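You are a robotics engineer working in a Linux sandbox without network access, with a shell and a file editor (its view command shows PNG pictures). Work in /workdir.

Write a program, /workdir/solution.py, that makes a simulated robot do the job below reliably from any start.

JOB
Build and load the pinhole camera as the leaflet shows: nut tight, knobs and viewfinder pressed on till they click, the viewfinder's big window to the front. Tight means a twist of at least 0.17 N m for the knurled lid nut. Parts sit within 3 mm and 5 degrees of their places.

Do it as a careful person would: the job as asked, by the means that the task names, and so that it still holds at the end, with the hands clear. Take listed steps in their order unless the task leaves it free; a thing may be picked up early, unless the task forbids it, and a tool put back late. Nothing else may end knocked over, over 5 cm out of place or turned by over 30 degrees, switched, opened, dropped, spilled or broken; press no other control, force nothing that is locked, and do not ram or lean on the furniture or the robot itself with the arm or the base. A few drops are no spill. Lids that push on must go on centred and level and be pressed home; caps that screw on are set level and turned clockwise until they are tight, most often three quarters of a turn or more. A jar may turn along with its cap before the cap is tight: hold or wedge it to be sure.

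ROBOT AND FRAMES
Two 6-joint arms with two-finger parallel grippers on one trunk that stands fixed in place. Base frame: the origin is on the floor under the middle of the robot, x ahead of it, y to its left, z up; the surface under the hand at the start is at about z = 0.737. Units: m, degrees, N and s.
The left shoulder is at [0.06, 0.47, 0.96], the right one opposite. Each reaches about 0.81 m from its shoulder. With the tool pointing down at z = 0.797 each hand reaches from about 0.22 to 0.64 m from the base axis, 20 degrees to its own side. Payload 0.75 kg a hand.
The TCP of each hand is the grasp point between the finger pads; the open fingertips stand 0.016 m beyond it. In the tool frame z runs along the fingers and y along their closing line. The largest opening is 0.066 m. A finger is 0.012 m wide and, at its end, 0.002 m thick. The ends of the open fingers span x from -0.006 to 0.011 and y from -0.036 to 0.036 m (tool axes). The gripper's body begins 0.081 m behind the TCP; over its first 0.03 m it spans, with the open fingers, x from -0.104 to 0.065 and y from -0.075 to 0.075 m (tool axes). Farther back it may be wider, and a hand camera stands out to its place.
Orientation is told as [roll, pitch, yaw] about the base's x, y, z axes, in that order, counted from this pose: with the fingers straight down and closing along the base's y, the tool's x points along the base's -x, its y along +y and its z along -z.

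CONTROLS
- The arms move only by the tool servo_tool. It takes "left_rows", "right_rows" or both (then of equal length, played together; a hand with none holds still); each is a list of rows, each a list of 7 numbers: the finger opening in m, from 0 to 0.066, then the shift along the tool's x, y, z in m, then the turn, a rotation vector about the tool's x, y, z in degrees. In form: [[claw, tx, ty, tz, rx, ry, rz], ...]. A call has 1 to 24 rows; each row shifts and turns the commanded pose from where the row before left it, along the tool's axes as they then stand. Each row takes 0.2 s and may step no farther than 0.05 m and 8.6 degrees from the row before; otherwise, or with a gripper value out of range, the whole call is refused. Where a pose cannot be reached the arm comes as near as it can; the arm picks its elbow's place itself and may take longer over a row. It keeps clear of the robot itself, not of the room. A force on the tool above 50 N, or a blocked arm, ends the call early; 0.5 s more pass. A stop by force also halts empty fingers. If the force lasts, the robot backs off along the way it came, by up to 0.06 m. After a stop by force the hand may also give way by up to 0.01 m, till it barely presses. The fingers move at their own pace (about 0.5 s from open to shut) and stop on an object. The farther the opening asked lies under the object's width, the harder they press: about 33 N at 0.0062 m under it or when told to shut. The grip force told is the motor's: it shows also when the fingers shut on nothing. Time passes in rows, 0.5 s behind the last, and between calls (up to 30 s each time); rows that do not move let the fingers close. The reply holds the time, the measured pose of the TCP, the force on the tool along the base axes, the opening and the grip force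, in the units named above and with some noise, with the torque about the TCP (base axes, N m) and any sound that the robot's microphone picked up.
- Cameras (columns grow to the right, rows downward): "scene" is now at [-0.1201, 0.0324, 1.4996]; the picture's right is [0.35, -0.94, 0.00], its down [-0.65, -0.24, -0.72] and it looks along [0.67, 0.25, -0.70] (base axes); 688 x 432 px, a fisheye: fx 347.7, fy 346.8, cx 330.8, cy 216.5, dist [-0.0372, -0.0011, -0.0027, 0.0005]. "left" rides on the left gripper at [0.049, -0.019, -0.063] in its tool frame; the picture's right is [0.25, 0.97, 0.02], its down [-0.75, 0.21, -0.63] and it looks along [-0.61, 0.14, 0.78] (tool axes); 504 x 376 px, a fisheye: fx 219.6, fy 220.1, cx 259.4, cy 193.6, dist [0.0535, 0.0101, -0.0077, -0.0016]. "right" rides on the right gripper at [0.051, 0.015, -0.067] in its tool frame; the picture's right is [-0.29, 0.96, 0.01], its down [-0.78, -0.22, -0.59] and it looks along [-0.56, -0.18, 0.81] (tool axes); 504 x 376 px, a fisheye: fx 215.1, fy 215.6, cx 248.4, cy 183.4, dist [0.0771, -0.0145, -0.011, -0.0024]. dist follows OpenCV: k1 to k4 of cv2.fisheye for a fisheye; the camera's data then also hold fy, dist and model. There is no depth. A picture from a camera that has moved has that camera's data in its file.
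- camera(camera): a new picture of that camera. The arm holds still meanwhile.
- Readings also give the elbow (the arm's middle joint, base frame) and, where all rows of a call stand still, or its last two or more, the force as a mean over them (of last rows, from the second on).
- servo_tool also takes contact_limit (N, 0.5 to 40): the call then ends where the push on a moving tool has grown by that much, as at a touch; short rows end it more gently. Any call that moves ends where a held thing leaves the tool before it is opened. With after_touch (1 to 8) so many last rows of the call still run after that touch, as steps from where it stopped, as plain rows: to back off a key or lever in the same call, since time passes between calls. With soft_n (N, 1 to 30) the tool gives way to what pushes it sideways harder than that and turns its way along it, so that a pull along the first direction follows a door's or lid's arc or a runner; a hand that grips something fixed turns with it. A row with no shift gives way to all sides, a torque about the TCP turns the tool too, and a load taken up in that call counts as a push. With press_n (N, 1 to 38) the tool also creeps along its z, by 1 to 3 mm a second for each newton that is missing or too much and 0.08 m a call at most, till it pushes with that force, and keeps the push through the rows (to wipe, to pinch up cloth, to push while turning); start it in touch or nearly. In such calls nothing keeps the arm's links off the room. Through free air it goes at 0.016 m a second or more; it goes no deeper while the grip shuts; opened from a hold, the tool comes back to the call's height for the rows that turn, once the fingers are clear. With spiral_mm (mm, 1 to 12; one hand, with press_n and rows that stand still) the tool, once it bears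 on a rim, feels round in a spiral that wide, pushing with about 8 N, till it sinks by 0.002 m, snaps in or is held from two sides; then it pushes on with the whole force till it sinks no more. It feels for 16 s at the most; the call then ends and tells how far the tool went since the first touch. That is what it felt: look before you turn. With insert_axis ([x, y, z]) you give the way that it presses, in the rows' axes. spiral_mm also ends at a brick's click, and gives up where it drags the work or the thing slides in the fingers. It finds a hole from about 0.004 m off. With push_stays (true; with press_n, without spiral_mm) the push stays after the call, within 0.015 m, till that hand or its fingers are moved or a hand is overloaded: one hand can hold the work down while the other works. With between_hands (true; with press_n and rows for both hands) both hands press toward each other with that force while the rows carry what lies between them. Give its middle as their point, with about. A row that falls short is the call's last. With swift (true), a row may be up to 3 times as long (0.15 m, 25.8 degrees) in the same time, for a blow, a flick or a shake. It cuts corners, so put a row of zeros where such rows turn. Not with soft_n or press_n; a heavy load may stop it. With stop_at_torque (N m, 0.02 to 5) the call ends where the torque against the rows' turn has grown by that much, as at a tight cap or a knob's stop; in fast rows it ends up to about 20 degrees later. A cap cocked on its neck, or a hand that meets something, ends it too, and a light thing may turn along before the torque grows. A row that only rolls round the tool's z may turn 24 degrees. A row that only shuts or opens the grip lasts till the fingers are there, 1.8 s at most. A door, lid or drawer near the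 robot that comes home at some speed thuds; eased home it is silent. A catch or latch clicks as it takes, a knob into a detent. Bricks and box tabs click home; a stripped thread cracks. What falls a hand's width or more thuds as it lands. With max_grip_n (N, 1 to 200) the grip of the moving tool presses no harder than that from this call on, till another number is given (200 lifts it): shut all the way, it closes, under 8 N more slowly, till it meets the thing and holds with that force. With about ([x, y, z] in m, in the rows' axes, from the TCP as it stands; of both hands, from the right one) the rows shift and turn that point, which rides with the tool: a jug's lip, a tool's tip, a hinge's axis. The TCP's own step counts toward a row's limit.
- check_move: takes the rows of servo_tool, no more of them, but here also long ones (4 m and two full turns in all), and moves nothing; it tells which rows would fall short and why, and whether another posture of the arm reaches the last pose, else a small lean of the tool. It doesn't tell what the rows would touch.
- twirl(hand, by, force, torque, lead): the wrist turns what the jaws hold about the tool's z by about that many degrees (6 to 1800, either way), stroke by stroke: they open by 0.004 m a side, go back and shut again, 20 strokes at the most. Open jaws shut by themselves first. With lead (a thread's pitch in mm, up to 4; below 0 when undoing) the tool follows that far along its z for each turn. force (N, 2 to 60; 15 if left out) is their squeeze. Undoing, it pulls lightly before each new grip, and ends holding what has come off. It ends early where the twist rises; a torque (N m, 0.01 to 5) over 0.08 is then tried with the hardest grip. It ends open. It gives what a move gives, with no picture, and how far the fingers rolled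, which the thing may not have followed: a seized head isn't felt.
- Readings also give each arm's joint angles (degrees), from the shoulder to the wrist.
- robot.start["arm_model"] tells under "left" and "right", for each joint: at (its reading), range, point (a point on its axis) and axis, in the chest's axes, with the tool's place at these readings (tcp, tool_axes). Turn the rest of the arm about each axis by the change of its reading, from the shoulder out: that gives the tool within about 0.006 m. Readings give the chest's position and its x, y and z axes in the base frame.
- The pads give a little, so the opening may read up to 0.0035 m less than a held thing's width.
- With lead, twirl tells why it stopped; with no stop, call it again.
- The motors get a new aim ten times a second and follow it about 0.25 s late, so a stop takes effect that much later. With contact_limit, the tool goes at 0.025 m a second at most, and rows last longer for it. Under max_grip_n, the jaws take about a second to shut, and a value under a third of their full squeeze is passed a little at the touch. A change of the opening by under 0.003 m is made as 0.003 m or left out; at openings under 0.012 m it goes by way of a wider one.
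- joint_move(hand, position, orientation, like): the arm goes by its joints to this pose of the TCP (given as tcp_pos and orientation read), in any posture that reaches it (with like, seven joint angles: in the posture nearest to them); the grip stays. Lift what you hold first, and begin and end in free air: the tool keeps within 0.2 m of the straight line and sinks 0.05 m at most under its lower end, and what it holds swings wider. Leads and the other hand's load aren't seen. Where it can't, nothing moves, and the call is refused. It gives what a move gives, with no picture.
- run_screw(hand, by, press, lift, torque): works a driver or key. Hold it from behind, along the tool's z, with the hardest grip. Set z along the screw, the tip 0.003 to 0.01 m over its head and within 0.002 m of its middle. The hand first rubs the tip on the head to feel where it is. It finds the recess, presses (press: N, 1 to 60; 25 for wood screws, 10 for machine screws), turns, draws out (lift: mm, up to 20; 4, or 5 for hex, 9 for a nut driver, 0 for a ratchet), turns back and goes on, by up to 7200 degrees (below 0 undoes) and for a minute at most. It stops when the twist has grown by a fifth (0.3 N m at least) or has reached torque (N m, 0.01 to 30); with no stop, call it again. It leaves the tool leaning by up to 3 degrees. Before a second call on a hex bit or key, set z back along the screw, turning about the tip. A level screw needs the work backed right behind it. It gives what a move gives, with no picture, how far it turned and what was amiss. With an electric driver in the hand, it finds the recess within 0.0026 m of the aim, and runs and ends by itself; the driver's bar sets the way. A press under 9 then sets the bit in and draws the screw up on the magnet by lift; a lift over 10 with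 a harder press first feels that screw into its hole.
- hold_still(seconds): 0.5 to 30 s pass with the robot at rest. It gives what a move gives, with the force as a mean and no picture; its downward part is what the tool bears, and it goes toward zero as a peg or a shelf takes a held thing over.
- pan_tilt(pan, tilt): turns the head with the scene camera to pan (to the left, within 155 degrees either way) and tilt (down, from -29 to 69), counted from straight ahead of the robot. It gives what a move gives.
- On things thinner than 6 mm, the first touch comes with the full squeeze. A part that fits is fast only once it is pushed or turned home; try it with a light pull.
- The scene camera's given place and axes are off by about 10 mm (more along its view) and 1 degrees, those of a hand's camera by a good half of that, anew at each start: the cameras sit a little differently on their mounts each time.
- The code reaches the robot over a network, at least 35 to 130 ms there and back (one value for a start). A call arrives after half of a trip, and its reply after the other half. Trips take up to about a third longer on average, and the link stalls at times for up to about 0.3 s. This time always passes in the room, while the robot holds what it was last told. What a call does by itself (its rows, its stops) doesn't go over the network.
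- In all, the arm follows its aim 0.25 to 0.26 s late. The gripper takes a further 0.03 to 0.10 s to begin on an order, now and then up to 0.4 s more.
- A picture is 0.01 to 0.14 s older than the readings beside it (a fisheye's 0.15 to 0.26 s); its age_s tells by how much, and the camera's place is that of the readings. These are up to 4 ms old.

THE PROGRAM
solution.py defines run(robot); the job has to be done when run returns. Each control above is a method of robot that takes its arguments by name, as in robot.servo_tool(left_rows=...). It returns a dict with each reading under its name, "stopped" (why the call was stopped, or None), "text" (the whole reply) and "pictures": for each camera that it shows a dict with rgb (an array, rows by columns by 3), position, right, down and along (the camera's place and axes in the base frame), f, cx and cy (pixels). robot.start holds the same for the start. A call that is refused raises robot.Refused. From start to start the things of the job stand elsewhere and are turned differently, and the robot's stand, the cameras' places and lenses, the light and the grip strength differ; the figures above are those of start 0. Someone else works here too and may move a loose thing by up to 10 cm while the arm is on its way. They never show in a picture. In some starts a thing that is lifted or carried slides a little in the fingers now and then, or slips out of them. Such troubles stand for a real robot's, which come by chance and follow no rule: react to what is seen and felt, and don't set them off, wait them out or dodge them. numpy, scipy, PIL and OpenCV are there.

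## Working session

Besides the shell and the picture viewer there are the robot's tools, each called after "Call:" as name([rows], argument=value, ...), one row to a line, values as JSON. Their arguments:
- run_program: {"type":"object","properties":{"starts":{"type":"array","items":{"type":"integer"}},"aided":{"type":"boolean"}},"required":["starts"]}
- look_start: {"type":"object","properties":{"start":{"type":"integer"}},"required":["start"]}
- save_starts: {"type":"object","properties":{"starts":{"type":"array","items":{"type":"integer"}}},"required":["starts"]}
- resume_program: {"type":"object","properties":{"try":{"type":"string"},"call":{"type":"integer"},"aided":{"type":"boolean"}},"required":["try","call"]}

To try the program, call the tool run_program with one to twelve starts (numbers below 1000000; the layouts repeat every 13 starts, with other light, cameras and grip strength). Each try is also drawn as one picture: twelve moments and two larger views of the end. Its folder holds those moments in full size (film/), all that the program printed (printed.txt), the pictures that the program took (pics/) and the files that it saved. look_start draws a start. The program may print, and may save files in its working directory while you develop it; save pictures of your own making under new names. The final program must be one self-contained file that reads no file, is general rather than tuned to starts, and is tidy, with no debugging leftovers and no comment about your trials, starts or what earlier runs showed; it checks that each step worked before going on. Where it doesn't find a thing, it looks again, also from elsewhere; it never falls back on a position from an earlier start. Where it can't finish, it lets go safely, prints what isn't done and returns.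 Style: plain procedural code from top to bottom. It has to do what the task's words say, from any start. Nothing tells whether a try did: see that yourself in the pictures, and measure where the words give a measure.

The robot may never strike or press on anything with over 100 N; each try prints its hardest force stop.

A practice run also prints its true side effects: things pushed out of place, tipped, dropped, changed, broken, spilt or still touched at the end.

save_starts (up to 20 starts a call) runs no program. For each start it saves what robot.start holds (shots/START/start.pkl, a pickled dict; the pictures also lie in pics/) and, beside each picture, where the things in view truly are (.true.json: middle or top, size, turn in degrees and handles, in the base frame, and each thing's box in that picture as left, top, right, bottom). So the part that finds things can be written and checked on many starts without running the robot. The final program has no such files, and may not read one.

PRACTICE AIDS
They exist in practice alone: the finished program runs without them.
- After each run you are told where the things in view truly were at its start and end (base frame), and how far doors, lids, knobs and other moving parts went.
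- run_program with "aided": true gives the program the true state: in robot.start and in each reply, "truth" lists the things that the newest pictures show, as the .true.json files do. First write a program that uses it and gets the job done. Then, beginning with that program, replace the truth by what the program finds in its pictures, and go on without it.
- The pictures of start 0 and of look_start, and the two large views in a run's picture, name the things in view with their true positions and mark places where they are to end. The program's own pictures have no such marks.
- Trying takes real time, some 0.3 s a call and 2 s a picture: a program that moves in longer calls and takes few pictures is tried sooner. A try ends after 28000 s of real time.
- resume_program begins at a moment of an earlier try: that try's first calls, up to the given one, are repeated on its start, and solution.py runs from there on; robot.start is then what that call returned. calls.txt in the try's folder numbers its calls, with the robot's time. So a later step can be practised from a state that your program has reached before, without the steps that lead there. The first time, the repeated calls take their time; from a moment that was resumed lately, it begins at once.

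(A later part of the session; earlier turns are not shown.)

```bash
cd /workdir && ls && wc -l src/*.py dev/harness.py && cat /tmp/t.py && cat src/gg_survey.py
```

```text
build.py
dev
lay.py
n
pics
runs
shots
solution.py
src
start0
    79 src/a_geom.py
    95 src/b_shapes.py
   163 src/c_vision.py
   240 src/d_arm.py
   185 src/e_look.py
   206 src/f_space.py
   156 src/g_find.py
   180 src/gg_survey.py
   144 src/h_grasp.py
   215 src/i_handle.py
    49 src/ii_over.py
   145 src/j_seat.py
   128 src/k_fasten.py
   110 src/m_main.py
    77 dev/harness.py
  2172 total
exec(open('/workdir/dev/w.py').read())
G=pickle.load(open('/workdir/dev/G.pkl','rb'))
for run in RUNS:
    D=load(run);job,v=getview(D,[r for r in D['views'] if r['camera']=='scene'][0]);job['places']={};P=G[run][0];t0=time.time()
    find_leaflet(job,[v]);spots=unexplained(job,[v],.035)[:6]
    ms=sorted([colour_matches(job,v,'body',UPRIGHT,s,.08)[0] for s,_ in spots],key=lambda m:-m[0]);e=gap(P['body'],ms[0][1])/UNITS
    job['places']['body']=ms[0][1]
    j2,v2=getview(D,[r for r in D['views'] if r['tag']=='body'][0]);f=seek_body(job,v2)
    w=fit_edges([v2],job['shapes']['body'],f['pose']@turn(Z*np.pi),F6,reaches=(10,5,3,2))
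    ev={}
    for rec in D['views']:
        n=rec['tag']
        if n in('shutter','finder'):
            j,u=getview(D,rec,True);j['places']=dict(P);p=refit(j,[u],n,P[n],freedom(P[n],(4,4,1.5),(1,1,4)))['pose']
            ev.setdefault(n,[]).append(round((colour_fit(j,[u],n,p)-colour_fit(j,[u],n,p@turn(Z*np.pi)))*1e6))
    print(run,[round(m[0]*1e4) for m in ms[:3]],e[[0,1,5]].round(),'first %.2f vs %.2f'%(f['share'],w['share']),(gap(P['body'],f['pose'])/UNITS)[5].round(),ev)
# ---------------------------------------------------------------- searching the table

FIRST_LOOKS = ((0, 60, 0.26), (60, 60, 0.22), (30, 40, 0.23), (-60, 45, 0.22), (120, 65, 0.2), (-120, 65, 0.2))   # side, slope, distance
CLOSE_LOOKS = ((0, 70, 0.19), (100, 70, 0.16), (-100, 70, 0.16), (-10, 30, 0.2), (70, 30, 0.17))
SWEEP = ((0.48, 0.34), (0.7, 0.38), (0.66, 0.12), (0.46, 0.08))


def missing(job):
    held = [job[hand]["holds"] for hand in HANDS]
    return [name for name in RESTS if name not in (*job["places"], *job["fitted"], *held)]


def unexplained(job, views, height=8 * MM):
    """Spots where all views show something that is not known yet, as (point, size) pairs, the likeliest first."""
    grid = np.mgrid[0.24:0.86:0.003, -0.58:0.58:0.003]
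    points = np.dstack([*grid, np.full(grid[0].shape, job["table"] + height)])
    looks, finds = 0, 0
    for view in views:
        pixels = project(view, points)
        known = np.isfinite(cast_all(view, surroundings(job, None), pixels.reshape(-1, 2))[0]).reshape(grid[0].shape)
        in_sight = ndimage.binary_erosion((sample(view["free"], pixels) > 0.99) & ~known, iterations=3, border_value=1)
        in_sight &= unit(view["pose"][:3, 3] - points)[..., 2] > 0.55
        thing, sharp = (sample(layer, pixels) > 0.5 for layer in standing_out(view))
        coloured = np.abs(tones(sample(view["image"], pixels))[..., 1:]).sum(2) > 0.2
        outlined = ndimage.binary_closing(sharp & in_sight, iterations=4)
        looks, finds = looks + in_sight, finds + (ndimage.binary_dilation(outlined | thing & coloured) & in_sight)
    blobs, count = ndimage.label(ndimage.binary_opening(finds > 0.72 * looks))
    spots = []
    for blob in (blobs == number for number in range(1, count + 1)):
        if blob.sum() >= 14:
            weight = blob.sum() * min(1, looks[blob].mean() / 3) * (1 if blob[1:-1, 1:-1].sum() == blob.sum() else 0.005)
            spots.append((weight, points[blob][cv2.GaussianBlur(blob * 1.0, (0, 0), 8)[blob].argmax()], 0.003 * np.sqrt(blob.sum())))
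    return [spot[1:] for spot in sorted(spots, key=lambda spot: -spot[0])]


def spot_body(job, pan):
    """Place the leaflet and the body roughly, from the head's camera. Gives whether something like the body shows."""
    take_reading(job, job["robot"].pan_tilt(pan=pan, tilt=45))
    job.update(places={}, sightings=[], overview=snap(job, "scene"))
    find_leaflet(job, [job["overview"]])
    spots = unexplained(job, [job["overview"]], 0.035)[:6]
    matches = [colour_matches(job, job["overview"], "body", UPRIGHT, spot, 0.08)[0] for spot, _ in spots]
    area, pose = max(matches, key=lambda match: match[0], default=(0, None))
    note("spot body", np.array([m[0] for m in matches]) * 1e6, pose[:3, 3] / MM)
    if area > 0.002:
        job["places"]["body"] = pose
    return area > 0.002


def seek_body(job, view):
    """The best fit of the body to a view whose camera may still be some way off its believed place."""
    body, shape = job["places"]["body"], job["shapes"]["body"]
    starts = [body] + [pose for _, pose in colour_matches(job, view, "body", UPRIGHT, body[:3, 3], 0.11)[:3]]
    best = {"share": 0.0}
    for attempt in range(24):
        start = shift(job["dice"].normal(size=3) * 8 * MM * (attempt >= 4)) @ starts[attempt % 4]
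        for pose in (start, spun(start, np.pi)):
            found = fit_edges([view], shape, pose, np.diag([0.02] * 3 + [0.1] * 3), reaches=(24, 16, 10, 5, 3, 2)[2 * (attempt == 0):])
            best = max(best, found, key=lambda fit: fit["share"] * (fit.get("count", 0) > 120))
        if best["share"] > 0.72:
            break
    return best


def study_body(job, looks):
    """Look at the body from several sides with each hand, and calibrate by that. Gives whether all sightings agree."""
    job["stand"] += 1
    views, misfit = [], np.inf
    for hand in sorted(HANDS, key=lambda hand: hand != nearest_hand(job["places"]["body"][:3, 3])):
        park(job, OTHER[hand])
        for side, slope, distance in looks:
            point = apply(job["places"]["body"], 0.055 * Z)
            view = look_at(job, hand, point, distance, slope * DEG, heading(point - SHOULDER[hand]) + side * DEG, ("body",), 0.03)
            found = seek_body(job, view) if view else {"share": 0}
            if found["share"] > 0.55:
                note_body(job, view, found)
                misfit = calibrate(job)
                views = [{**v, "pose": tool_pose(job, v["camera"], v["q"]) @ job[v["camera"]]["mount"]} for v in views + [view]]
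                if missing(job):
                    find_leaflet(job, [job["overview"], *views])
            note("  body", hand, found["share"], misfit, job["scale"], job["table"] / MM, job["places"]["body"][:2, 3] / MM, heading(job["places"]["body"][:, 0]) / DEG)
    if misfit < 2.5 and all(sum(view["camera"] == hand for view in views) >= 3 for hand in HANDS):
        return True
    job["sightings"] = [sighting for sighting in job["sightings"] if sighting["stand"] != job["stand"]]
    return False


def look_near(job, point, distance, slope, axis=None, ignore=()):
    """Look at a point with the nearer hand, or else the other; if an axis (a heading) is given, along it from either end."""
    for hand in sorted(HANDS, key=lambda hand: hand != nearest_hand(point)):
        outward = heading(point - SHOULDER[hand])
        park(job, OTHER[hand])
        view = look_at(job, hand, point, distance, slope, None if axis is None else outward + wrap(2 * (axis - outward)) / 2, ignore, 0.012)
        if view:
            return view
    return None


def see_into(job, holder, view):
    """Find which of the missing parts stand in a holder."""
    names, nests = NESTS[holder]
    pose = job["places"][holder]
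    if holder == "slide holder":
        view = look_near(job, apply(pose, 0.03 * Z), 0.2, 58 * DEG, heading(pose[:, 1]) + 30 * DEG, (holder, *names)) or view
    nests = [pose @ shift(np.array(nest) * job["scale"] * MM) for nest in nests]
    for _ in names:
        empty = [nest for nest in nests if all(length(other[:3, 3] - nest[:3, 3]) > 0.012 for other in map(job["places"].get, names) if other is not None)]
        fits = [(fit_resting(job, [view], name, nest, 1.5), name) for name in names if name in missing(job) for nest in empty]
        fits = [(found, name) for found, name in fits if merit(found) > 130 * MM ** 2]
        note("  nests", [(name, round(found["share"], 2), round(found["area"] * 1e6)) for found, name in fits])
        if fits:
            found, name = max(fits, key=lambda fit: merit(fit[0]))
            job["places"][name] = found["pose"]


def check_way_round(job, name):
    """Look at the front or back of a part whose outline is the same both ways, and turn its known pose round if need be."""
    evidence = 0.0
    for side, slope in ((15, 40), (-25, 50), (35, 30)):
        pose = job["places"][name]
        point = apply(pose, job["shapes"][name]["high"] * 0.7 * Z)
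        view = look_near(job, point, 0.15, slope * DEG, heading(pose[:, 1]) + side * DEG, (name,))
        if view and not update_place(job, [view], name):
            return forget(job, name)
        if view:
            evidence += colour_fit(job, [view], name, job["places"][name]) - colour_fit(job, [view], name, job["places"][name] @ turn(Z * np.pi))
        note("  way round", name, evidence * 1e6)
        if abs(evidence) > 25 * MM ** 2:
            break
    job["places"][name] = job["places"][name] @ turn(Z * np.pi * (evidence < 0))


def holder_of(job, name):
    """The holder that a part stands in, or None."""
    for holder, (names, _) in NESTS.items():
        if name in names and name in job["places"] and holder in job["places"]:
            if distance_to(job["shapes"][holder], job["places"][holder], job["places"][name][None, :3, 3])[0] < 0:
                return holder
    return None


def forget(job, name):
    """Take a thing that is no longer where it was as missing, along with the holder it stood in and all else in that."""
    holder = holder_of(job, name)
    note("  forget", name, holder)
    for other in [name, holder] + [other for other in job["places"] if holder and holder_of(job, other) == holder]:
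        job["places"].pop(other, None)


def survey(job):
    """Sweep the table with both hands' cameras, then take a close look at whatever is not known yet."""
    sought, views, tried = missing(job), [], []
    for hand in HANDS:
        rise(job, hand, max(0.0, job["table"] + 0.12 - tool_pose(job, hand)[2, 3]))
    job["unknown_height"] = UNKNOWN_HEIGHT
    for hand in sorted(HANDS, key=lambda hand: -np.abs(job[hand]["q"] - PARKED).max()):
        park(job, OTHER[hand])
        for x, y in SWEEP + job["dice"].uniform(-0.02, 0.02, (len(SWEEP), 2)):
            views.append(look_at(job, hand, np.array([x, -SIDE[hand] * y, job["table"]]), 0.33, 62 * DEG, SIDE[hand] * 10 * DEG, ("body",), 0.03))
    views = [view for view in views if view]
    find_leaflet(job, [job["overview"], *views])
    while missing(job) and len(tried) < 2 * len(sought) + 6:
        spots = [(sum(length(spot - other) < 0.02 for other in tried), spot, size) for spot, size in unexplained(job, views)[:len(sought) + 3]]
        visits, spot, size = min(spots, key=lambda option: option[0], default=(3, None, 0))
        if visits > 2:
            break
        view = look_near(job, spot, 0.17 + 0.5 * size, 60 * DEG, job["dice"].uniform(0, np.pi) if visits else None)
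        found = view and recognise(job, view, missing(job), spot, 0.02 + 0.3 * size)
        note(" spot", spot[:2] / MM, size / MM, found and (found["name"], round(found["share"], 2), round(found["area"] * 1e6), round(found["pose"][2, 2], 1)))
        if found:
            job["places"][found["name"]] = found["pose"]
        if found and found["name"] in NESTS:
            see_into(job, found["name"], view)
        views += [view] if view else []
        tried += [] if found else [spot]
    job["unknown_height"] = 0.0
    for name in ("shutter", "finder"):
        if name in sought and name in job["places"]:
            check_way_round(job, name)
    note("survey", missing(job), against_truth(job))
```

```bash
cd /workdir && cat src/m_main.py && cat dev/harness.py && cat build.py && cat n
```

```text
# ---------------------------------------------------------------- the job

def choose_work_spot(job):
    """Where to build the camera: between the arms, and off the holders, which have to stay where they are."""
    holders = np.vstack([np.zeros((1, 4))] + [part_skin(job, name, job["places"][name]) for name in NESTS if name in job["places"]])
    for x, y in sorted(np.mgrid[0:0.13:0.02, -0.1:0.11:0.02].reshape(2, -1).T, key=length):
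        job["work_spot"] = shift(0.33 + x, y, job["table"]) @ turn(Z * -75 * DEG)
        if not at_work_spot(job, holders):
            break


def bring_body(job):
    """Clear the work spot and stand the body on it. Gives whether it is there."""
    choose_work_spot(job)
    for _ in range(14):
        if "body" not in job["places"] or len(set(missing(job)) & set(SEATS)):
            survey(job)
        if "body" not in job["places"]:
            continue
        in_the_way = [name for name, pose in job["places"].items() if name in SEATS and at_work_spot(job, part_skin(job, name, pose))]
        off = gap(job["places"]["body"], job["work_spot"])
        note("bring body", in_the_way, off / UNITS)
        if length(off[:2]) < 0.02 and abs(off[5]) < 8 * DEG:
            return True
        if not any(name in job["places"] and move_part(job, name) for name in in_the_way) and "body" in job["places"]:
            goals = [shift(ahead * X) @ spun(job["work_spot"], yaw * DEG) for ahead in (0, 0.06, 0.12) for yaw in (0, 45, -45, 180, 135, -135, 90, -90)]
            move_to(job, "body", [goal for goal in goals if clearance(job, part_skin(job, "body", goal), ("body",)) > 0.015])
        for hand in HANDS:
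            free_hand(job, hand)
    return False


def get_ready(job):
    """Calibrate on the body, find all parts and bring the body between the arms."""
    for hand in HANDS:
        park(job, hand)
    if not any(spot_body(job, pan) and study_body(job, FIRST_LOOKS) for pan in (0, 12, -12)):
        return False
    survey(job)
    return bring_body(job) and any(study_body(job, CLOSE_LOOKS) for _ in range(3))


def fetch(job, name):
    """Take the next step toward holding a part in a grip that suits its seat."""
    pose = job["places"][name]
    plan = plan_grasp(job, name, lambda hand, grasp: seating_cost(job, hand, name, grasp))
    upright = abs(pose[2, 2]) > 0.9 if name == "nut" else pose[2, 2] > 0.9
    if plan is None and upright and name not in SLIDES + KNOBS:
        return move_part(job, name)
    plan = plan or plan_grasp(job, name, lambda hand, grasp: 0 if plan_meeting(job, hand, name, grasp)[0] < np.inf else np.inf)
    note("fetch", name, plan and (plan["hand"], round(plan["cost"], 2), round(lean_of(pose @ plan["pose"]) / DEG)))
    return pick(job, name, plan) if plan else forget(job, name)


def seat_part(job, hand):
    """Bring the held part home, or to the other hand if this grip doesn't suit. Gives whether it is home."""
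    name = job[hand]["holds"]
    _, seat, drop = best_seating(job, hand, name, grasp_of(job, hand))
    note("seat", name, hand, seat is not None, drop)
    if seat is None:
        if not hand_over(job, hand):
            free_hand(job, hand)
        return False
    if not enter(job, hand, seat):
        return False
    if name in DROPPED_IN:
        return drop_in(job, hand, seat, drop)
    return press_on(job, hand, seat) if name in PRESSED_ON else lay_on(job, hand, seat, (5 if name == "nut" else 1.5) * MM)


def fit_part(job, name):
    """Find a part, take it and fit it, going back a step where one fails. Gives whether it is fitted."""
    for _ in range(16):
        for hand in HANDS:
            if job[hand]["holds"] and not still_holds(job, hand):
                free_hand(job, hand)
        holding = [hand for hand in HANDS if job[hand]["holds"] == name]
        if not holding and name not in job["places"]:
            survey(job)
        elif not holding:
            fetch(job, name)
        elif seat_part(job, holding[0]):
            job["fitted"].append(name)
            set_scale(job, job["scale"])
            update_place(job, [snap(job, holding[0])], "body")
            note("FITTED", name, rel_truth(job, name))
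            return True
    return False


def run(robot):
    job = new_job(robot)
    to_do = [f"fit the {name}" for name in SEATS]
    to_do.insert(to_do.index("fit the nut") + 1, "tighten the nut")
    try:
        for name in SEATS if get_ready(job) else ():
            if not fit_part(job, name):
                break
            to_do.remove(f"fit the {name}")
            if name == "nut":
                if not any(tighten_nut(job) for _ in range(3)):
                    break
                to_do.remove("tighten the nut")
    except robot.Refused as refusal:
        print("The robot refused a move:", refusal)
    for hand in HANDS:
        free_hand(job, hand)
    for hand in HANDS * 2:
        park(job, hand)
    print("Not done: " + ", ".join(to_do) + "." if to_do else "The camera is built and loaded.")

# ================= dev harness
import pickle, time, traceback, copy
np.set_printoptions(suppress=True, linewidth=200, precision=2)
NAMES = {'pinhole camera body': 'body', 'film roll': 'film', 'empty spool': 'spool', 'frame mask': 'mask', 'pinhole plate': 'plate',
         'shutter slide': 'shutter', 'camera lid': 'lid', 'knurled lid nut': 'nut', 'winding knob': 'knob', 'viewfinder': 'finder',
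         'slide holder': 'slide holder', 'knob holder': 'knob holder', 'camera leaflet': 'leaflet'}
DEV = {'n': 0, 'views': [], 'calls': [], 'truth': {}, 'notes': [], 'tag': None, 'states': {}}

class Spy:
    def __init__(s, robot):
        s.r = robot; s.start = robot.start; s.Refused = robot.Refused; s.see(robot.start)
    def see(s, r):
        DEV['last_truth'] = r.get('truth')
        for t in r.get('truth') or []:
            n = NAMES.get(t['name'], t['name'])
            if n == 'knob':
                d = {k: length(np.array(DEV['truth'][k]['centre']) - t['centre']) if k in DEV['truth'] else 0.02 for k in ('knob', 'second knob')}
                n = min(d, key=d.get)
            DEV['truth'][n] = t
    def __getattr__(s, name):
        def call(**kw):
            r = getattr(s.r, name)(**kw); DEV['n'] += 1; s.see(r)
            DEV['calls'].append((DEV['n'], name, kw, {k: v for k, v in r.items() if k != 'pictures'}))
            odd = {k: v for k, v in r.items() if k not in s.start and 'mean force' not in k and 'joints allow' not in k and k not in ('truth', 'taken', 'stops so far')}
            if odd: note('  REPLY', name, str(odd)[:400])
            return r
        return call

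def note(*a):
    DEV['notes'].append('%d %s' % (DEV['n'], ' '.join(('%.3g' % x if isinstance(x, float) else str(x)) for x in a)))

def light(job):
    return copy.deepcopy({k: v for k, v in job.items() if k not in ('robot', 'shapes', 'reading', 'views')})

_make_view = make_view
def make_view(job, camera, picture):
    v = _make_view(job, camera, picture); v['n'] = DEV['n']
    st = light(job)
    DEV['views'].append({'n': DEV['n'], 'camera': camera, 'tag': DEV['tag'], 'picture': {k: x for k, x in picture.items() if k != 'rgb'}, 'job': st, 'truth': DEV['last_truth']})
    return v

def true_pose(job, name, t=None):
    t = t or DEV['truth'][name]
    return shift(t['centre']) @ turn(Z * t['yaw'] * DEG) @ turn(X * (np.pi if t['tilt'] > 150 else 0)) @ shift(-job['shapes'][name]['middle'])

def rel_truth(job, name):
    if not DEV['last_truth']: return ''
    b = DEV['truth']['body']
    B = shift(b['centre']) @ turn(Z * b['yaw'] * DEG) @ shift(np.array([0, 4, -45.5]) * MM * job['scale'])
    want = np.array(SEATS[name][0]) * MM * job['scale'] + job['shapes'][name]['middle']
    ts = [t for t in DEV['last_truth'] if NAMES.get(t['name']) == name.replace('second ', '')]
    if not ts: return 'unseen'
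    t = min(ts, key=lambda t: length(apply(inv(B), t['centre']) - want))
    return 'TRUE off %s yaw %d tilt %d' % ((apply(inv(B), t['centre']) - want) / MM, (t['yaw'] - b['yaw'] + 180) % 360 - 180, t['tilt'])

def against_truth(job):
    out = []
    for n, P in job['places'].items():
        ts = [t for k, t in DEV['truth'].items() if k.replace('second ', '') == n.replace('second ', '') and n != 'leaflet']
        if not ts: continue
        c = apply(P, job['shapes'][n]['middle']); t = min(ts, key=lambda t: length(c - t['centre']))
        yaw = 0 if n in ROUND else wrap(heading(P[:, 0]) - t['yaw'] * DEG) / DEG
        if n in ('mask', 'plate') or n in NESTS: yaw = (yaw + 90) % 180 - 90
        if length(c - t['centre']) > .012 or abs(yaw) > 6: out.append('WRONG %s %d mm %d deg' % (n, length(c - t['centre']) / MM, yaw))
    return out

def run(robot):
    t0 = time.process_time()
    try:
        main(Spy(robot))
    except Exception:
        print(traceback.format_exc()[-1500:])
    note('cpu', time.process_time() - t0)
    open('notes.txt', 'w').write('\n'.join(DEV['notes']) + '\n')
    pickle.dump(DEV, open('dev.pkl', 'wb'))

import sys,glob
src=''.join(open(f).read().rstrip('\n')+'\n\n\n' for f in sorted(glob.glob('/workdir/src/*.py')))
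if len(sys.argv)>1:
    src=src.replace('def run(robot)','def main(robot)')+open('/workdir/dev/harness.py').read()
    for f in sys.argv[1:]:
        if f!='dev': src+=open(f).read()
else:
    import re
    src='\n'.join(l for l in src.split('\n') if not re.match(r'\s*note\(',l)).rstrip('\n')+'\n'
compile(src,'solution.py','exec')
open('/workdir/solution.py','w').write(src);print(src.count('\n'),'lines')
#!/usr/bin/env python3
# ./n 019_5 [from [to [exclude-regex]]]
import sys,glob,re
d=sorted(glob.glob('/workdir/runs/'+sys.argv[1].replace('_','_start')))[-1]
A=sys.argv[2:]+[None]*3
def f(m):
    return '['+' '.join(('%.1f'%float(x)).replace('-0.0','0').replace('.0','') if re.match(r'^-?[\d.]+(e-?\d+)?$',x) else x for x in m.group(1).replace(',',' ').split())+']'
for l in open(d+'/notes.txt').read().split('\n'):
    k=l.split(' ')[0]
    if not k.isdigit() or "'taken'" in l or re.search(r"{'stops so far': '[^']*'}",l) or not int(A[0] or 0)<=int(k)<=int(A[1] or 1e9) or (A[2] and re.search(A[2],l)): continue
    print(re.sub(' +',' ',re.sub(r'\[([^\[\]]*)\]',f,l)))
if not A[1]: print(open(d+'/printed.txt').read(),end='')
```

```bash
cd /workdir && cat src/a_geom.py src/b_shapes.py src/c_vision.py
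```

```text
import cv2
import numpy as np
from scipy import ndimage
from scipy.optimize import least_squares, linear_sum_assignment
from scipy.spatial.distance import cdist
from scipy.spatial.transform import Rotation

MM = 0.001
DEG = np.pi / 180
X, Y, Z = np.eye(3)
HANDS = ("left", "right")
OTHER = {"left": "right", "right": "left"}


# ---------------------------------------------------------------- poses (4 x 4 matrices)

def unit(v):
    v = np.asarray(v, float)
    return v / np.maximum(np.linalg.norm(v, axis=-1, keepdims=True), 1e-12)


def length(v):
    return float(np.linalg.norm(v))


def shift(x, y=None, z=None):
    pose = np.eye(4)
    pose[:3, 3] = x if y is None else (x, y, z)
    return pose


def turn(vector):
    pose = np.eye(4)
    pose[:3, :3] = cv2.Rodrigues(np.array(vector, float))[0]
    return pose


def frame(x_axis, y_axis, z_axis, origin):
    pose = np.eye(4)
    pose[:3] = np.column_stack([x_axis, y_axis, z_axis, origin])
    return pose


def inv(pose):
    back = np.eye(4)
    back[:3, :3] = pose[:3, :3].T
    back[:3, 3] = -pose[:3, :3].T @ pose[:3, 3]
    return back


def apply(pose, points):
    return np.asarray(points) @ pose[:3, :3].T + pose[:3, 3]


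def moved(pose, step):
    """The pose shifted by step[:3] and turned about its own origin by step[3:], in outer axes."""
    new = turn(step[3:]) @ pose
    new[:3, 3] = pose[:3, 3] + step[:3]
    return new


def gap(pose, goal):
    """The step that takes pose to goal."""
    spin = Rotation.from_matrix(goal[:3, :3] @ pose[:3, :3].T).as_rotvec()
    return np.concatenate([goal[:3, 3] - pose[:3, 3], spin])


def angle_between(a, b):
    return float(np.arccos(np.clip(unit(a) @ unit(b), -1, 1)))


def heading(v):
    return float(np.arctan2(v[1], v[0]))


def wrap(angle):
    return (angle + np.pi) % (2 * np.pi) - np.pi


# ---------------------------------------------------------------- the kit's shapes, in mm at nominal size

PAINTS = {                      # colour relative to the table top
    "table": (0.92, 0.92, 0.92), "wood": (0.44, 0.32, 0.23), "hollow": (0.06, 0.04, 0.02), "brass": (0.6, 0.43, 0.12),
    "pale": (0.73, 0.6, 0.47), "steel": (0.25, 0.24, 0.24), "black": (0.18, 0.18, 0.18), "yellow": (0.79, 0.62, 0.14),
    "green": (0.25, 0.4, 0.29), "red": (0.5, 0.19, 0.17), "beech": (0.86, 0.71, 0.53), "oak": (0.68, 0.54, 0.37),
    "chrome": (0.7, 0.7, 0.7), "polished": (0.55, 0.38, 0.1), "shade": (0.26, 0.18, 0.08), "print": (0.6, 0.55, 0.5),
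}
COLOURS = np.array(list(PAINTS.values()))
GLOSSY = [list(PAINTS).index(paint) for paint in ("chrome", "polished", "print", "oak", "beech")]   # these may look dark or light
TONE_SPREADS = np.array([(0.6, 0.12 + 0.2 * (r - g) / r, 0.12 + 0.3 * (g - b) / g) for r, g, b in COLOURS])
TONE_SPREADS[GLOSSY[:3]] = (1.2, 0.2, 0.2), (1.5, 0.25, 0.5), (1.0, 0.3, 0.4)
EDGE_NOISE = 0.35               # pixels
TOP = 72.0                      # the body's rim
LID = 8.0                       # the lid's thickness


def box(x0, x1, y0, y1, z0, z1, paint):
    return [(None, (x0, y0, z0), (x1, y1, z1), paint)]


def rod(x, y, radius, z0, z1, paint):
    return [(2, (x - radius, y - radius, z0), (x + radius, y + radius, z1), paint)]


def boss(z, radius, y0, y1, paint):
    return [(1, (-radius, y0, z - radius), (radius, y1, z + radius), paint)]


def opening(x0, x1, y0, y1, paint="hollow", layer=1):
    return box(x0, x1, y0, y1, TOP - 1, TOP + 0.02 * layer, paint)


def lid_hole(x, y, radius):
    return rod(x, y, radius, -0.02, LID + 0.02, "shade")


def mirrored(solids):
    return solids + [(axis, (-hi[0], *lo[1:]), (-lo[0], *hi[1:]), paint) for axis, lo, hi, paint in solids]


REEL_ENDS = rod(0, 0, 12.45, 0, 2, "black") + rod(0, 0, 12.45, 60, 62, "black") + rod(0, 0, 5.3, 61, 62.02, "hollow")
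SOLIDS = {
    "body": box(-75, 75, -28, 28, 1.4, TOP, "wood") + opening(-33, 33, -22.9, -7.15) + opening(-33, 33, 2.15, 23)
    + rod(0, -2.5, 2.9, TOP, 90.1, "brass") + box(31, 65.4, -28.3, -27, 15.4, 27.4, "brass")
    + mirrored(opening(42.6, 69.67, -7.5, 19.5) + opening(32, 42, 15.15, 23) + opening(41, 43, 15.15, 19.5)
               + opening(32, 35.56, 7.55, 11.47) + rod(56.35, -18.2, 1.8, TOP, 77.7, "brass")
               + opening(15.5, 19.1, -22.9, -17, "steel", 2) + opening(12.45, 16, -20.05, -17, "steel", 2)
               + box(14.1, 18, -35.8, -28, 16.1, 62.2, "pale") + box(10.6, 15, -35.8, -33.1, 16.1, 62.2, "pale")),
    "film": REEL_ENDS + rod(0, 0, 11.7, 2, 60, "yellow") + rod(0, 0, 11.8, 21.5, 40.5, "green"),
    "spool": REEL_ENDS + rod(0, 0, 6.4, 2, 60, "black"),
    "mask": mirrored(box(28.4, 35, -1.5, 1.5, 0, 64, "black")) + box(-35, 35, -1.5, 1.5, 60.5, 64, "black")
    + box(-35, 35, -1.5, 1.5, 0, 3.5, "black"),
    "plate": box(-15, 15, -0.8, 0.8, 0, 64, "brass") + boss(32, 5.8, -1, 1, "black"),
    "shutter": box(-13, 13, -2, 2, 0, 68, "red") + boss(51.6, 3.8, -7, -2, "brass"),
    "lid": box(-75, 75, -28, 28, 0, LID, "beech") + rod(-29, 0, 3.3, LID, 13, "brass") + lid_hole(0, -2.55, 3.2)
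    + mirrored(lid_hole(56, 5.85, 3.5) + lid_hole(56, -18.1, 2.55)),
    "nut": rod(0, 0, 10.85, 0, 11, "polished") + rod(0, 0, 3.2, -0.02, 11.02, "hollow"),
    "knob": rod(0, 0, 3.2, 0, 15, "chrome") + rod(0, 0, 7, 15, 17.7, "black") + rod(0, 0, 10.85, 17.7, 28, "black"),
    "finder": box(-8.85, 8.85, -13, 13, 7.7, 21, "chrome") + box(-8.8, 8.8, -12.9, 12.9, 0, 7.7, "chrome")
    + box(-7.5, 7.5, -13.2, -12, 8.8, 19.3, "black") + boss(13.8, 3.1, 12, 13.2, "black"),
    "slide holder": box(-45, 45, -62, 62, 0, 16, "oak"),
    "knob holder": box(-42, 42, -18, 18, 0, 18, "oak"),
}
SOLIDS["second knob"] = SOLIDS["knob"]


def make_shape(solids, scale):
    """Solids in metres (boxes, and rods along an axis), with points along all their edges."""
    solids = [(axis, np.array(lo) * scale * MM, np.array(hi) * scale * MM, list(PAINTS).index(p)) for axis, lo, hi, p in solids]
    lows, highs = np.array([s[1] for s in solids]), np.array([s[2] for s in solids])
    low, high = lows.min(0), highs.max(0)
    spacing = float(np.clip(length(high - low) / 80, 0.8 * MM, 2 * MM))
    points, ways = [], []
    for axis, lo, hi, _ in solids:
        if axis is not None:
            along, radius = np.eye(3)[axis], (hi[0] - lo[0]) / 2
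            a = np.linspace(0, 2 * np.pi, max(12, int(2 * np.pi * radius / spacing)), endpoint=False)[:, None]
            out = np.cos(a) * X + np.sin(a) * np.cross(along, X)
            for sign in (-1, 1):
                points.append((lo + hi + sign * along * (hi - lo)) / 2 + radius * out)
                ways.append(np.cross(along, out))
            continue
        for k in range(3):
            count = int(np.ceil((hi[k] - lo[k]) / spacing))
            for first in (lo, hi):
                for second in (lo, hi):
                    p = np.zeros((count, 3))
                    p[:, k] = lo[k] + (np.arange(count) + 0.5) / count * (hi[k] - lo[k])
                    p[:, k - 1], p[:, k - 2] = first[k - 1], second[k - 2]
                    points.append(p)
                    ways.append(np.tile(np.eye(3)[k], (count, 1)))
    return {"solids": solids, "low": low, "high": high, "middle": (low + high) / 2, "radius": length(high - low) / 2 + MM,
            "centres": (lows + highs) / 2, "halves": (highs - lows) / 2, "round": np.array([s[0] == 2 for s in solids]),
            "spacing": spacing, "edge_points": np.vstack(points), "edge_ways": np.vstack(ways)}
# ---------------------------------------------------------------- cameras and ray casting

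def project(view, points):
    """Pixels of points in a fisheye view."""
    p = apply(inv(view["pose"]), points)
    off = np.hypot(p[..., 0], p[..., 1]) + 1e-12
    angle = np.arctan2(off, p[..., 2])
    bent = angle * np.polyval([*view["dist"][::-1], 1], np.minimum(angle, 1.4) ** 2) / off
    return np.stack([view["cx"] + view["f"] * bent * p[..., 0], view["cy"] + view["fy"] * bent * p[..., 1]], -1)


def rays(view, pixels):
    """Directions in which the pixels of a view look."""
    pixels = np.asarray(pixels, float)
    x = (pixels[..., 0] - view["cx"]) / view["f"]
    y = (pixels[..., 1] - view["cy"]) / view["fy"]
    bent = np.hypot(x, y) + 1e-12
    table = np.linspace(0, 1.4, 300)
    angle = np.interp(bent, table * np.polyval([*view["dist"][::-1], 1], table ** 2), table)
    side = np.sin(angle) / bent
    return np.stack([x * side, y * side, np.cos(angle)], -1) @ view["pose"][:3, :3].T


def on_level(view, pixels, height):
    """Where the pixels' rays meet a level plane."""
    eye, way = view["pose"][:3, 3], rays(view, pixels)
    return eye + way * ((height - eye[2]) / np.minimum(way[..., 2:], -1e-3))


def sample(image, pixels):
    pixels = np.asarray(pixels, np.float32)
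    flat = pixels.ndim == 2
    values = cv2.remap(image, pixels[None] if flat else pixels, None, cv2.INTER_LINEAR, borderMode=cv2.BORDER_CONSTANT)
    return values[0] if flat else values


def cast(shape, eye, ways):
    """Distance and paint of the first solid of a shape that each ray meets (inf and -1 for none)."""
    depth = np.full(len(ways), np.inf)
    paint = np.full(len(ways), -1)
    w = np.where(np.abs(ways) < 1e-9, 1e-9, ways).T.copy()
    for axis, low, high, colour in shape["solids"]:
        near, far = -np.inf, np.inf
        for k in range(3) if axis is None else [axis]:
            a, b = (low[k] - eye[k]) / w[k], (high[k] - eye[k]) / w[k]
            near, far = np.maximum(near, np.minimum(a, b)), np.minimum(far, np.maximum(a, b))
        if axis is not None:
            e, k = eye - (low + high) / 2, 3 - axis
            flat = w[0] ** 2 + w[k] ** 2
            middle = -(e[0] * w[0] + e[k] * w[k]) / flat
            square = middle ** 2 - (e[0] ** 2 + e[k] ** 2 - (high[0] - low[0]) ** 2 / 4) / flat
            half = np.where(square > 0, np.sqrt(np.abs(square)), -1.0)
            near, far = np.maximum(near, middle - half), np.minimum(far, middle + half)
        hit = (near < far) & (near > 0) & (near < depth)
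        depth[hit], paint[hit] = near[hit], colour
    return depth, paint


def cast_all(view, placed, pixels):
    """Distance, paint and number of the nearest of several (shape, pose) pairs at each pixel."""
    eye, ways = view["pose"][:3, 3], rays(view, pixels)
    depth = np.full(len(ways), np.inf)
    paint = np.zeros(len(ways), int)
    owner = np.full(len(ways), -1)
    for number, (shape, pose) in enumerate(placed):
        middle = apply(pose, shape["middle"]) - eye
        close = np.flatnonzero(middle @ middle - (ways @ middle) ** 2 < shape["radius"] ** 2)
        if len(close):
            d, p = cast(shape, apply(inv(pose), eye), ways[close] @ pose[:3, :3])
            nearer = d < depth[close]
            depth[close[nearer]], paint[close[nearer]], owner[close[nearer]] = d[nearer], p[nearer], number
    return depth, paint, owner


# ---------------------------------------------------------------- fitting a shape to the edges in a picture

def outline(view, shape, pose, others):
    """The edge points of a shape that should show in a view: points, picture normals, colour steps (zero for any)."""
    eye = apply(inv(pose), view["pose"][:3, 3])
    points, along = [shape["edge_points"]], [shape["edge_ways"]]
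    for axis, low, high, _ in shape["solids"]:
        centre, radius = (low[:2] + high[:2]) / 2, (high[0] - low[0]) / 2
        away = length(eye[:2] - centre)
        heights = np.arange(low[2] + shape["spacing"] / 2, high[2], shape["spacing"])
        if axis == 2 and away > radius and len(heights):
            for sign in (-1, 1):
                a = heading(eye[:2] - centre) + sign * np.arccos(radius / away)
                points.append(np.append(centre + radius * np.array([np.cos(a), np.sin(a)]), 0) + heights[:, None] * Z)
                along.append(np.tile(Z, (len(heights), 1)))
    points, along = np.vstack(points), np.vstack(along)
    pixels = project(view, apply(pose, points))
    normals = unit(project(view, apply(pose, points + 1e-4 * along)) - pixels)[:, ::-1] * (1, -1)
    fingers = ndimage.map_coordinates(view["fingers"], pixels.T[::-1], order=0, cval=np.inf)
    free = (sample(view["free"], pixels) > 0.99) & (fingers > np.linalg.norm(points - eye, axis=1) + 3 * MM)
    points, pixels, normals = points[free], pixels[free], normals[free]
    n = len(points)
    probes = np.vstack([pixels + k * normals for k in (-0.02, 0.02, -1.3, 1.3)])
    depth, paint, _ = (a.reshape(4, n) for a in cast_all(view, [(shape, pose), *others], probes))
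    own = np.abs(depth[:2].min(0) - np.linalg.norm(points - eye, axis=1)) < 0.7 * MM
    step = COLOURS[paint[1]] - COLOURS[paint[0]]
    unknown = np.isin(paint[:2], GLOSSY).any(0) & ((np.linalg.norm(step, axis=1) < 0.62) | (paint[:2] == 0).any(0))
    unknown |= np.isfinite(fingers[free]) | ((paint[:2] == 0).sum(0) == 1) & ~in_work_area(on_level(view, pixels, view["table"]))
    shows = own & (unknown | (np.linalg.norm(step, axis=1) > 0.12)) & (paint[0] == paint[2]) & (paint[1] == paint[3])
    return points[shows], normals[shows], np.where(unknown[:, None], 0, step)[shows]


def edge_peaks(view, pixels, normals, steps, reach):
    """Along each normal, the places (in pixels) and strengths of colour steps like the expected one."""
    offsets = np.arange(-reach - 1.5, reach + 1.75, 0.5)
    path = pixels[:, None] + offsets[:, None] * normals[:, None]
    sideways = (normals[:, ::-1] * (1, -1))[:, None]
    colour = sum(sample(view["image"], path + k * sideways) for k in (-1.2, 0, 1.2)) / 3
    slope = colour[:, 4:] + colour[:, 3:-1] - colour[:, 1:-3] - colour[:, :-4]
    size, whole = np.linalg.norm(steps, axis=1)[:, None], np.linalg.norm(slope, axis=2) + 1e-6
    match = np.where(size > 0, np.einsum("nkc,nc->nk", slope, steps) / np.maximum(size, 1e-6), whole)
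    alike = np.clip(match / whole, 0, 1)[:, 1:-1]
    before, here, after = match[:, :-2], match[:, 1:-1], match[:, 2:]
    peak = (here > before) & (here >= after) & (sample(view["free"], path)[:, 3:-3] > 0.99)
    place = offsets[3:-3] + np.clip(0.25 * (after - before) / np.maximum(2 * here - before - after, 1e-9), -0.25, 0.25)
    strength = np.clip(np.where(size > 0, (here - 0.04) / (0.6 * size + 1e-6), (here - 0.07) / 0.2), 0, 1) * alike ** 2 * peak
    best = np.argsort(-strength, axis=1)[:, :4]
    return np.take_along_axis(place, best, 1), np.take_along_axis(strength, best, 1)


def measure_edges(view, shape, pose, others, reach):
    """For each point of the outline: the edges near it, their strengths, and how it moves with the pose."""
    points, normals, steps = outline(view, shape, pose, others)
    if not len(points):
        return np.zeros((0, 4)), np.zeros((0, 4)), np.zeros((0, 6))
    world = apply(pose, points)
    pixels = project(view, world)
    pull = np.column_stack([np.sum((project(view, world + 1e-5 * e) - pixels) * normals, 1) / 1e-5 for e in (X, Y, Z)])
    return *edge_peaks(view, pixels, normals, steps, reach), np.hstack([pull, np.cross(world - pose[:3, 3], pull)])


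def fit_edges(views, shape, pose, freedom, others=(), reaches=(8, 4, 2), centre=None):
    """Fit a shape's pose to views. The columns of freedom are the steps (one sigma each) it may take from centre.

    Gives the pose, the share of the outline that was found, and the information matrix of the fit."""
    centre = pose if centre is None else centre
    amount = np.linalg.lstsq(freedom, gap(centre, pose), rcond=None)[0]
    found = {"pose": pose, "share": 0.0, "count": 0, "information": np.zeros((6, 6))}
    for reach in reaches:
        place, strength, full = (np.vstack(a) for a in zip(*(measure_edges(v, shape, pose, others, reach) for v in views)))
        if len(place) < 12:
            return {**found, "share": 0.0}
        slopes = full @ freedom
        worth = min(1.0, 150 / len(place)) / EDGE_NOISE ** 2
        change = np.zeros(len(amount))
        for width in reach * np.array([0.8, 0.6, 0.45, 0.35, 0.3, 0.3]):
            miss = place - (slopes @ change)[:, None]
            vote = strength * np.exp(-0.5 * (miss / width) ** 2)
            total = vote.sum(1)
            target = (vote * place).sum(1) / (total + 1e-9)
            weight = total / (total + 0.3) * worth / max(1.0, width) ** 2
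            normal_matrix = slopes.T @ (slopes * weight[:, None]) + np.eye(len(amount))
            change = np.linalg.solve(normal_matrix, slopes.T @ (weight * target) - amount)
        amount = amount + change
        pose = moved(centre, freedom @ amount)
        miss = place - (slopes @ change)[:, None]
        hit = (np.minimum(2.5 * strength, 1) * np.exp(-0.5 * (miss / (0.8 if len(views) == 1 else 1.2)) ** 2)).max(1)
        found = {"pose": pose, "share": float(hit.mean()), "count": len(place), "information": full.T @ (full * weight[:, None])}
    return found
```

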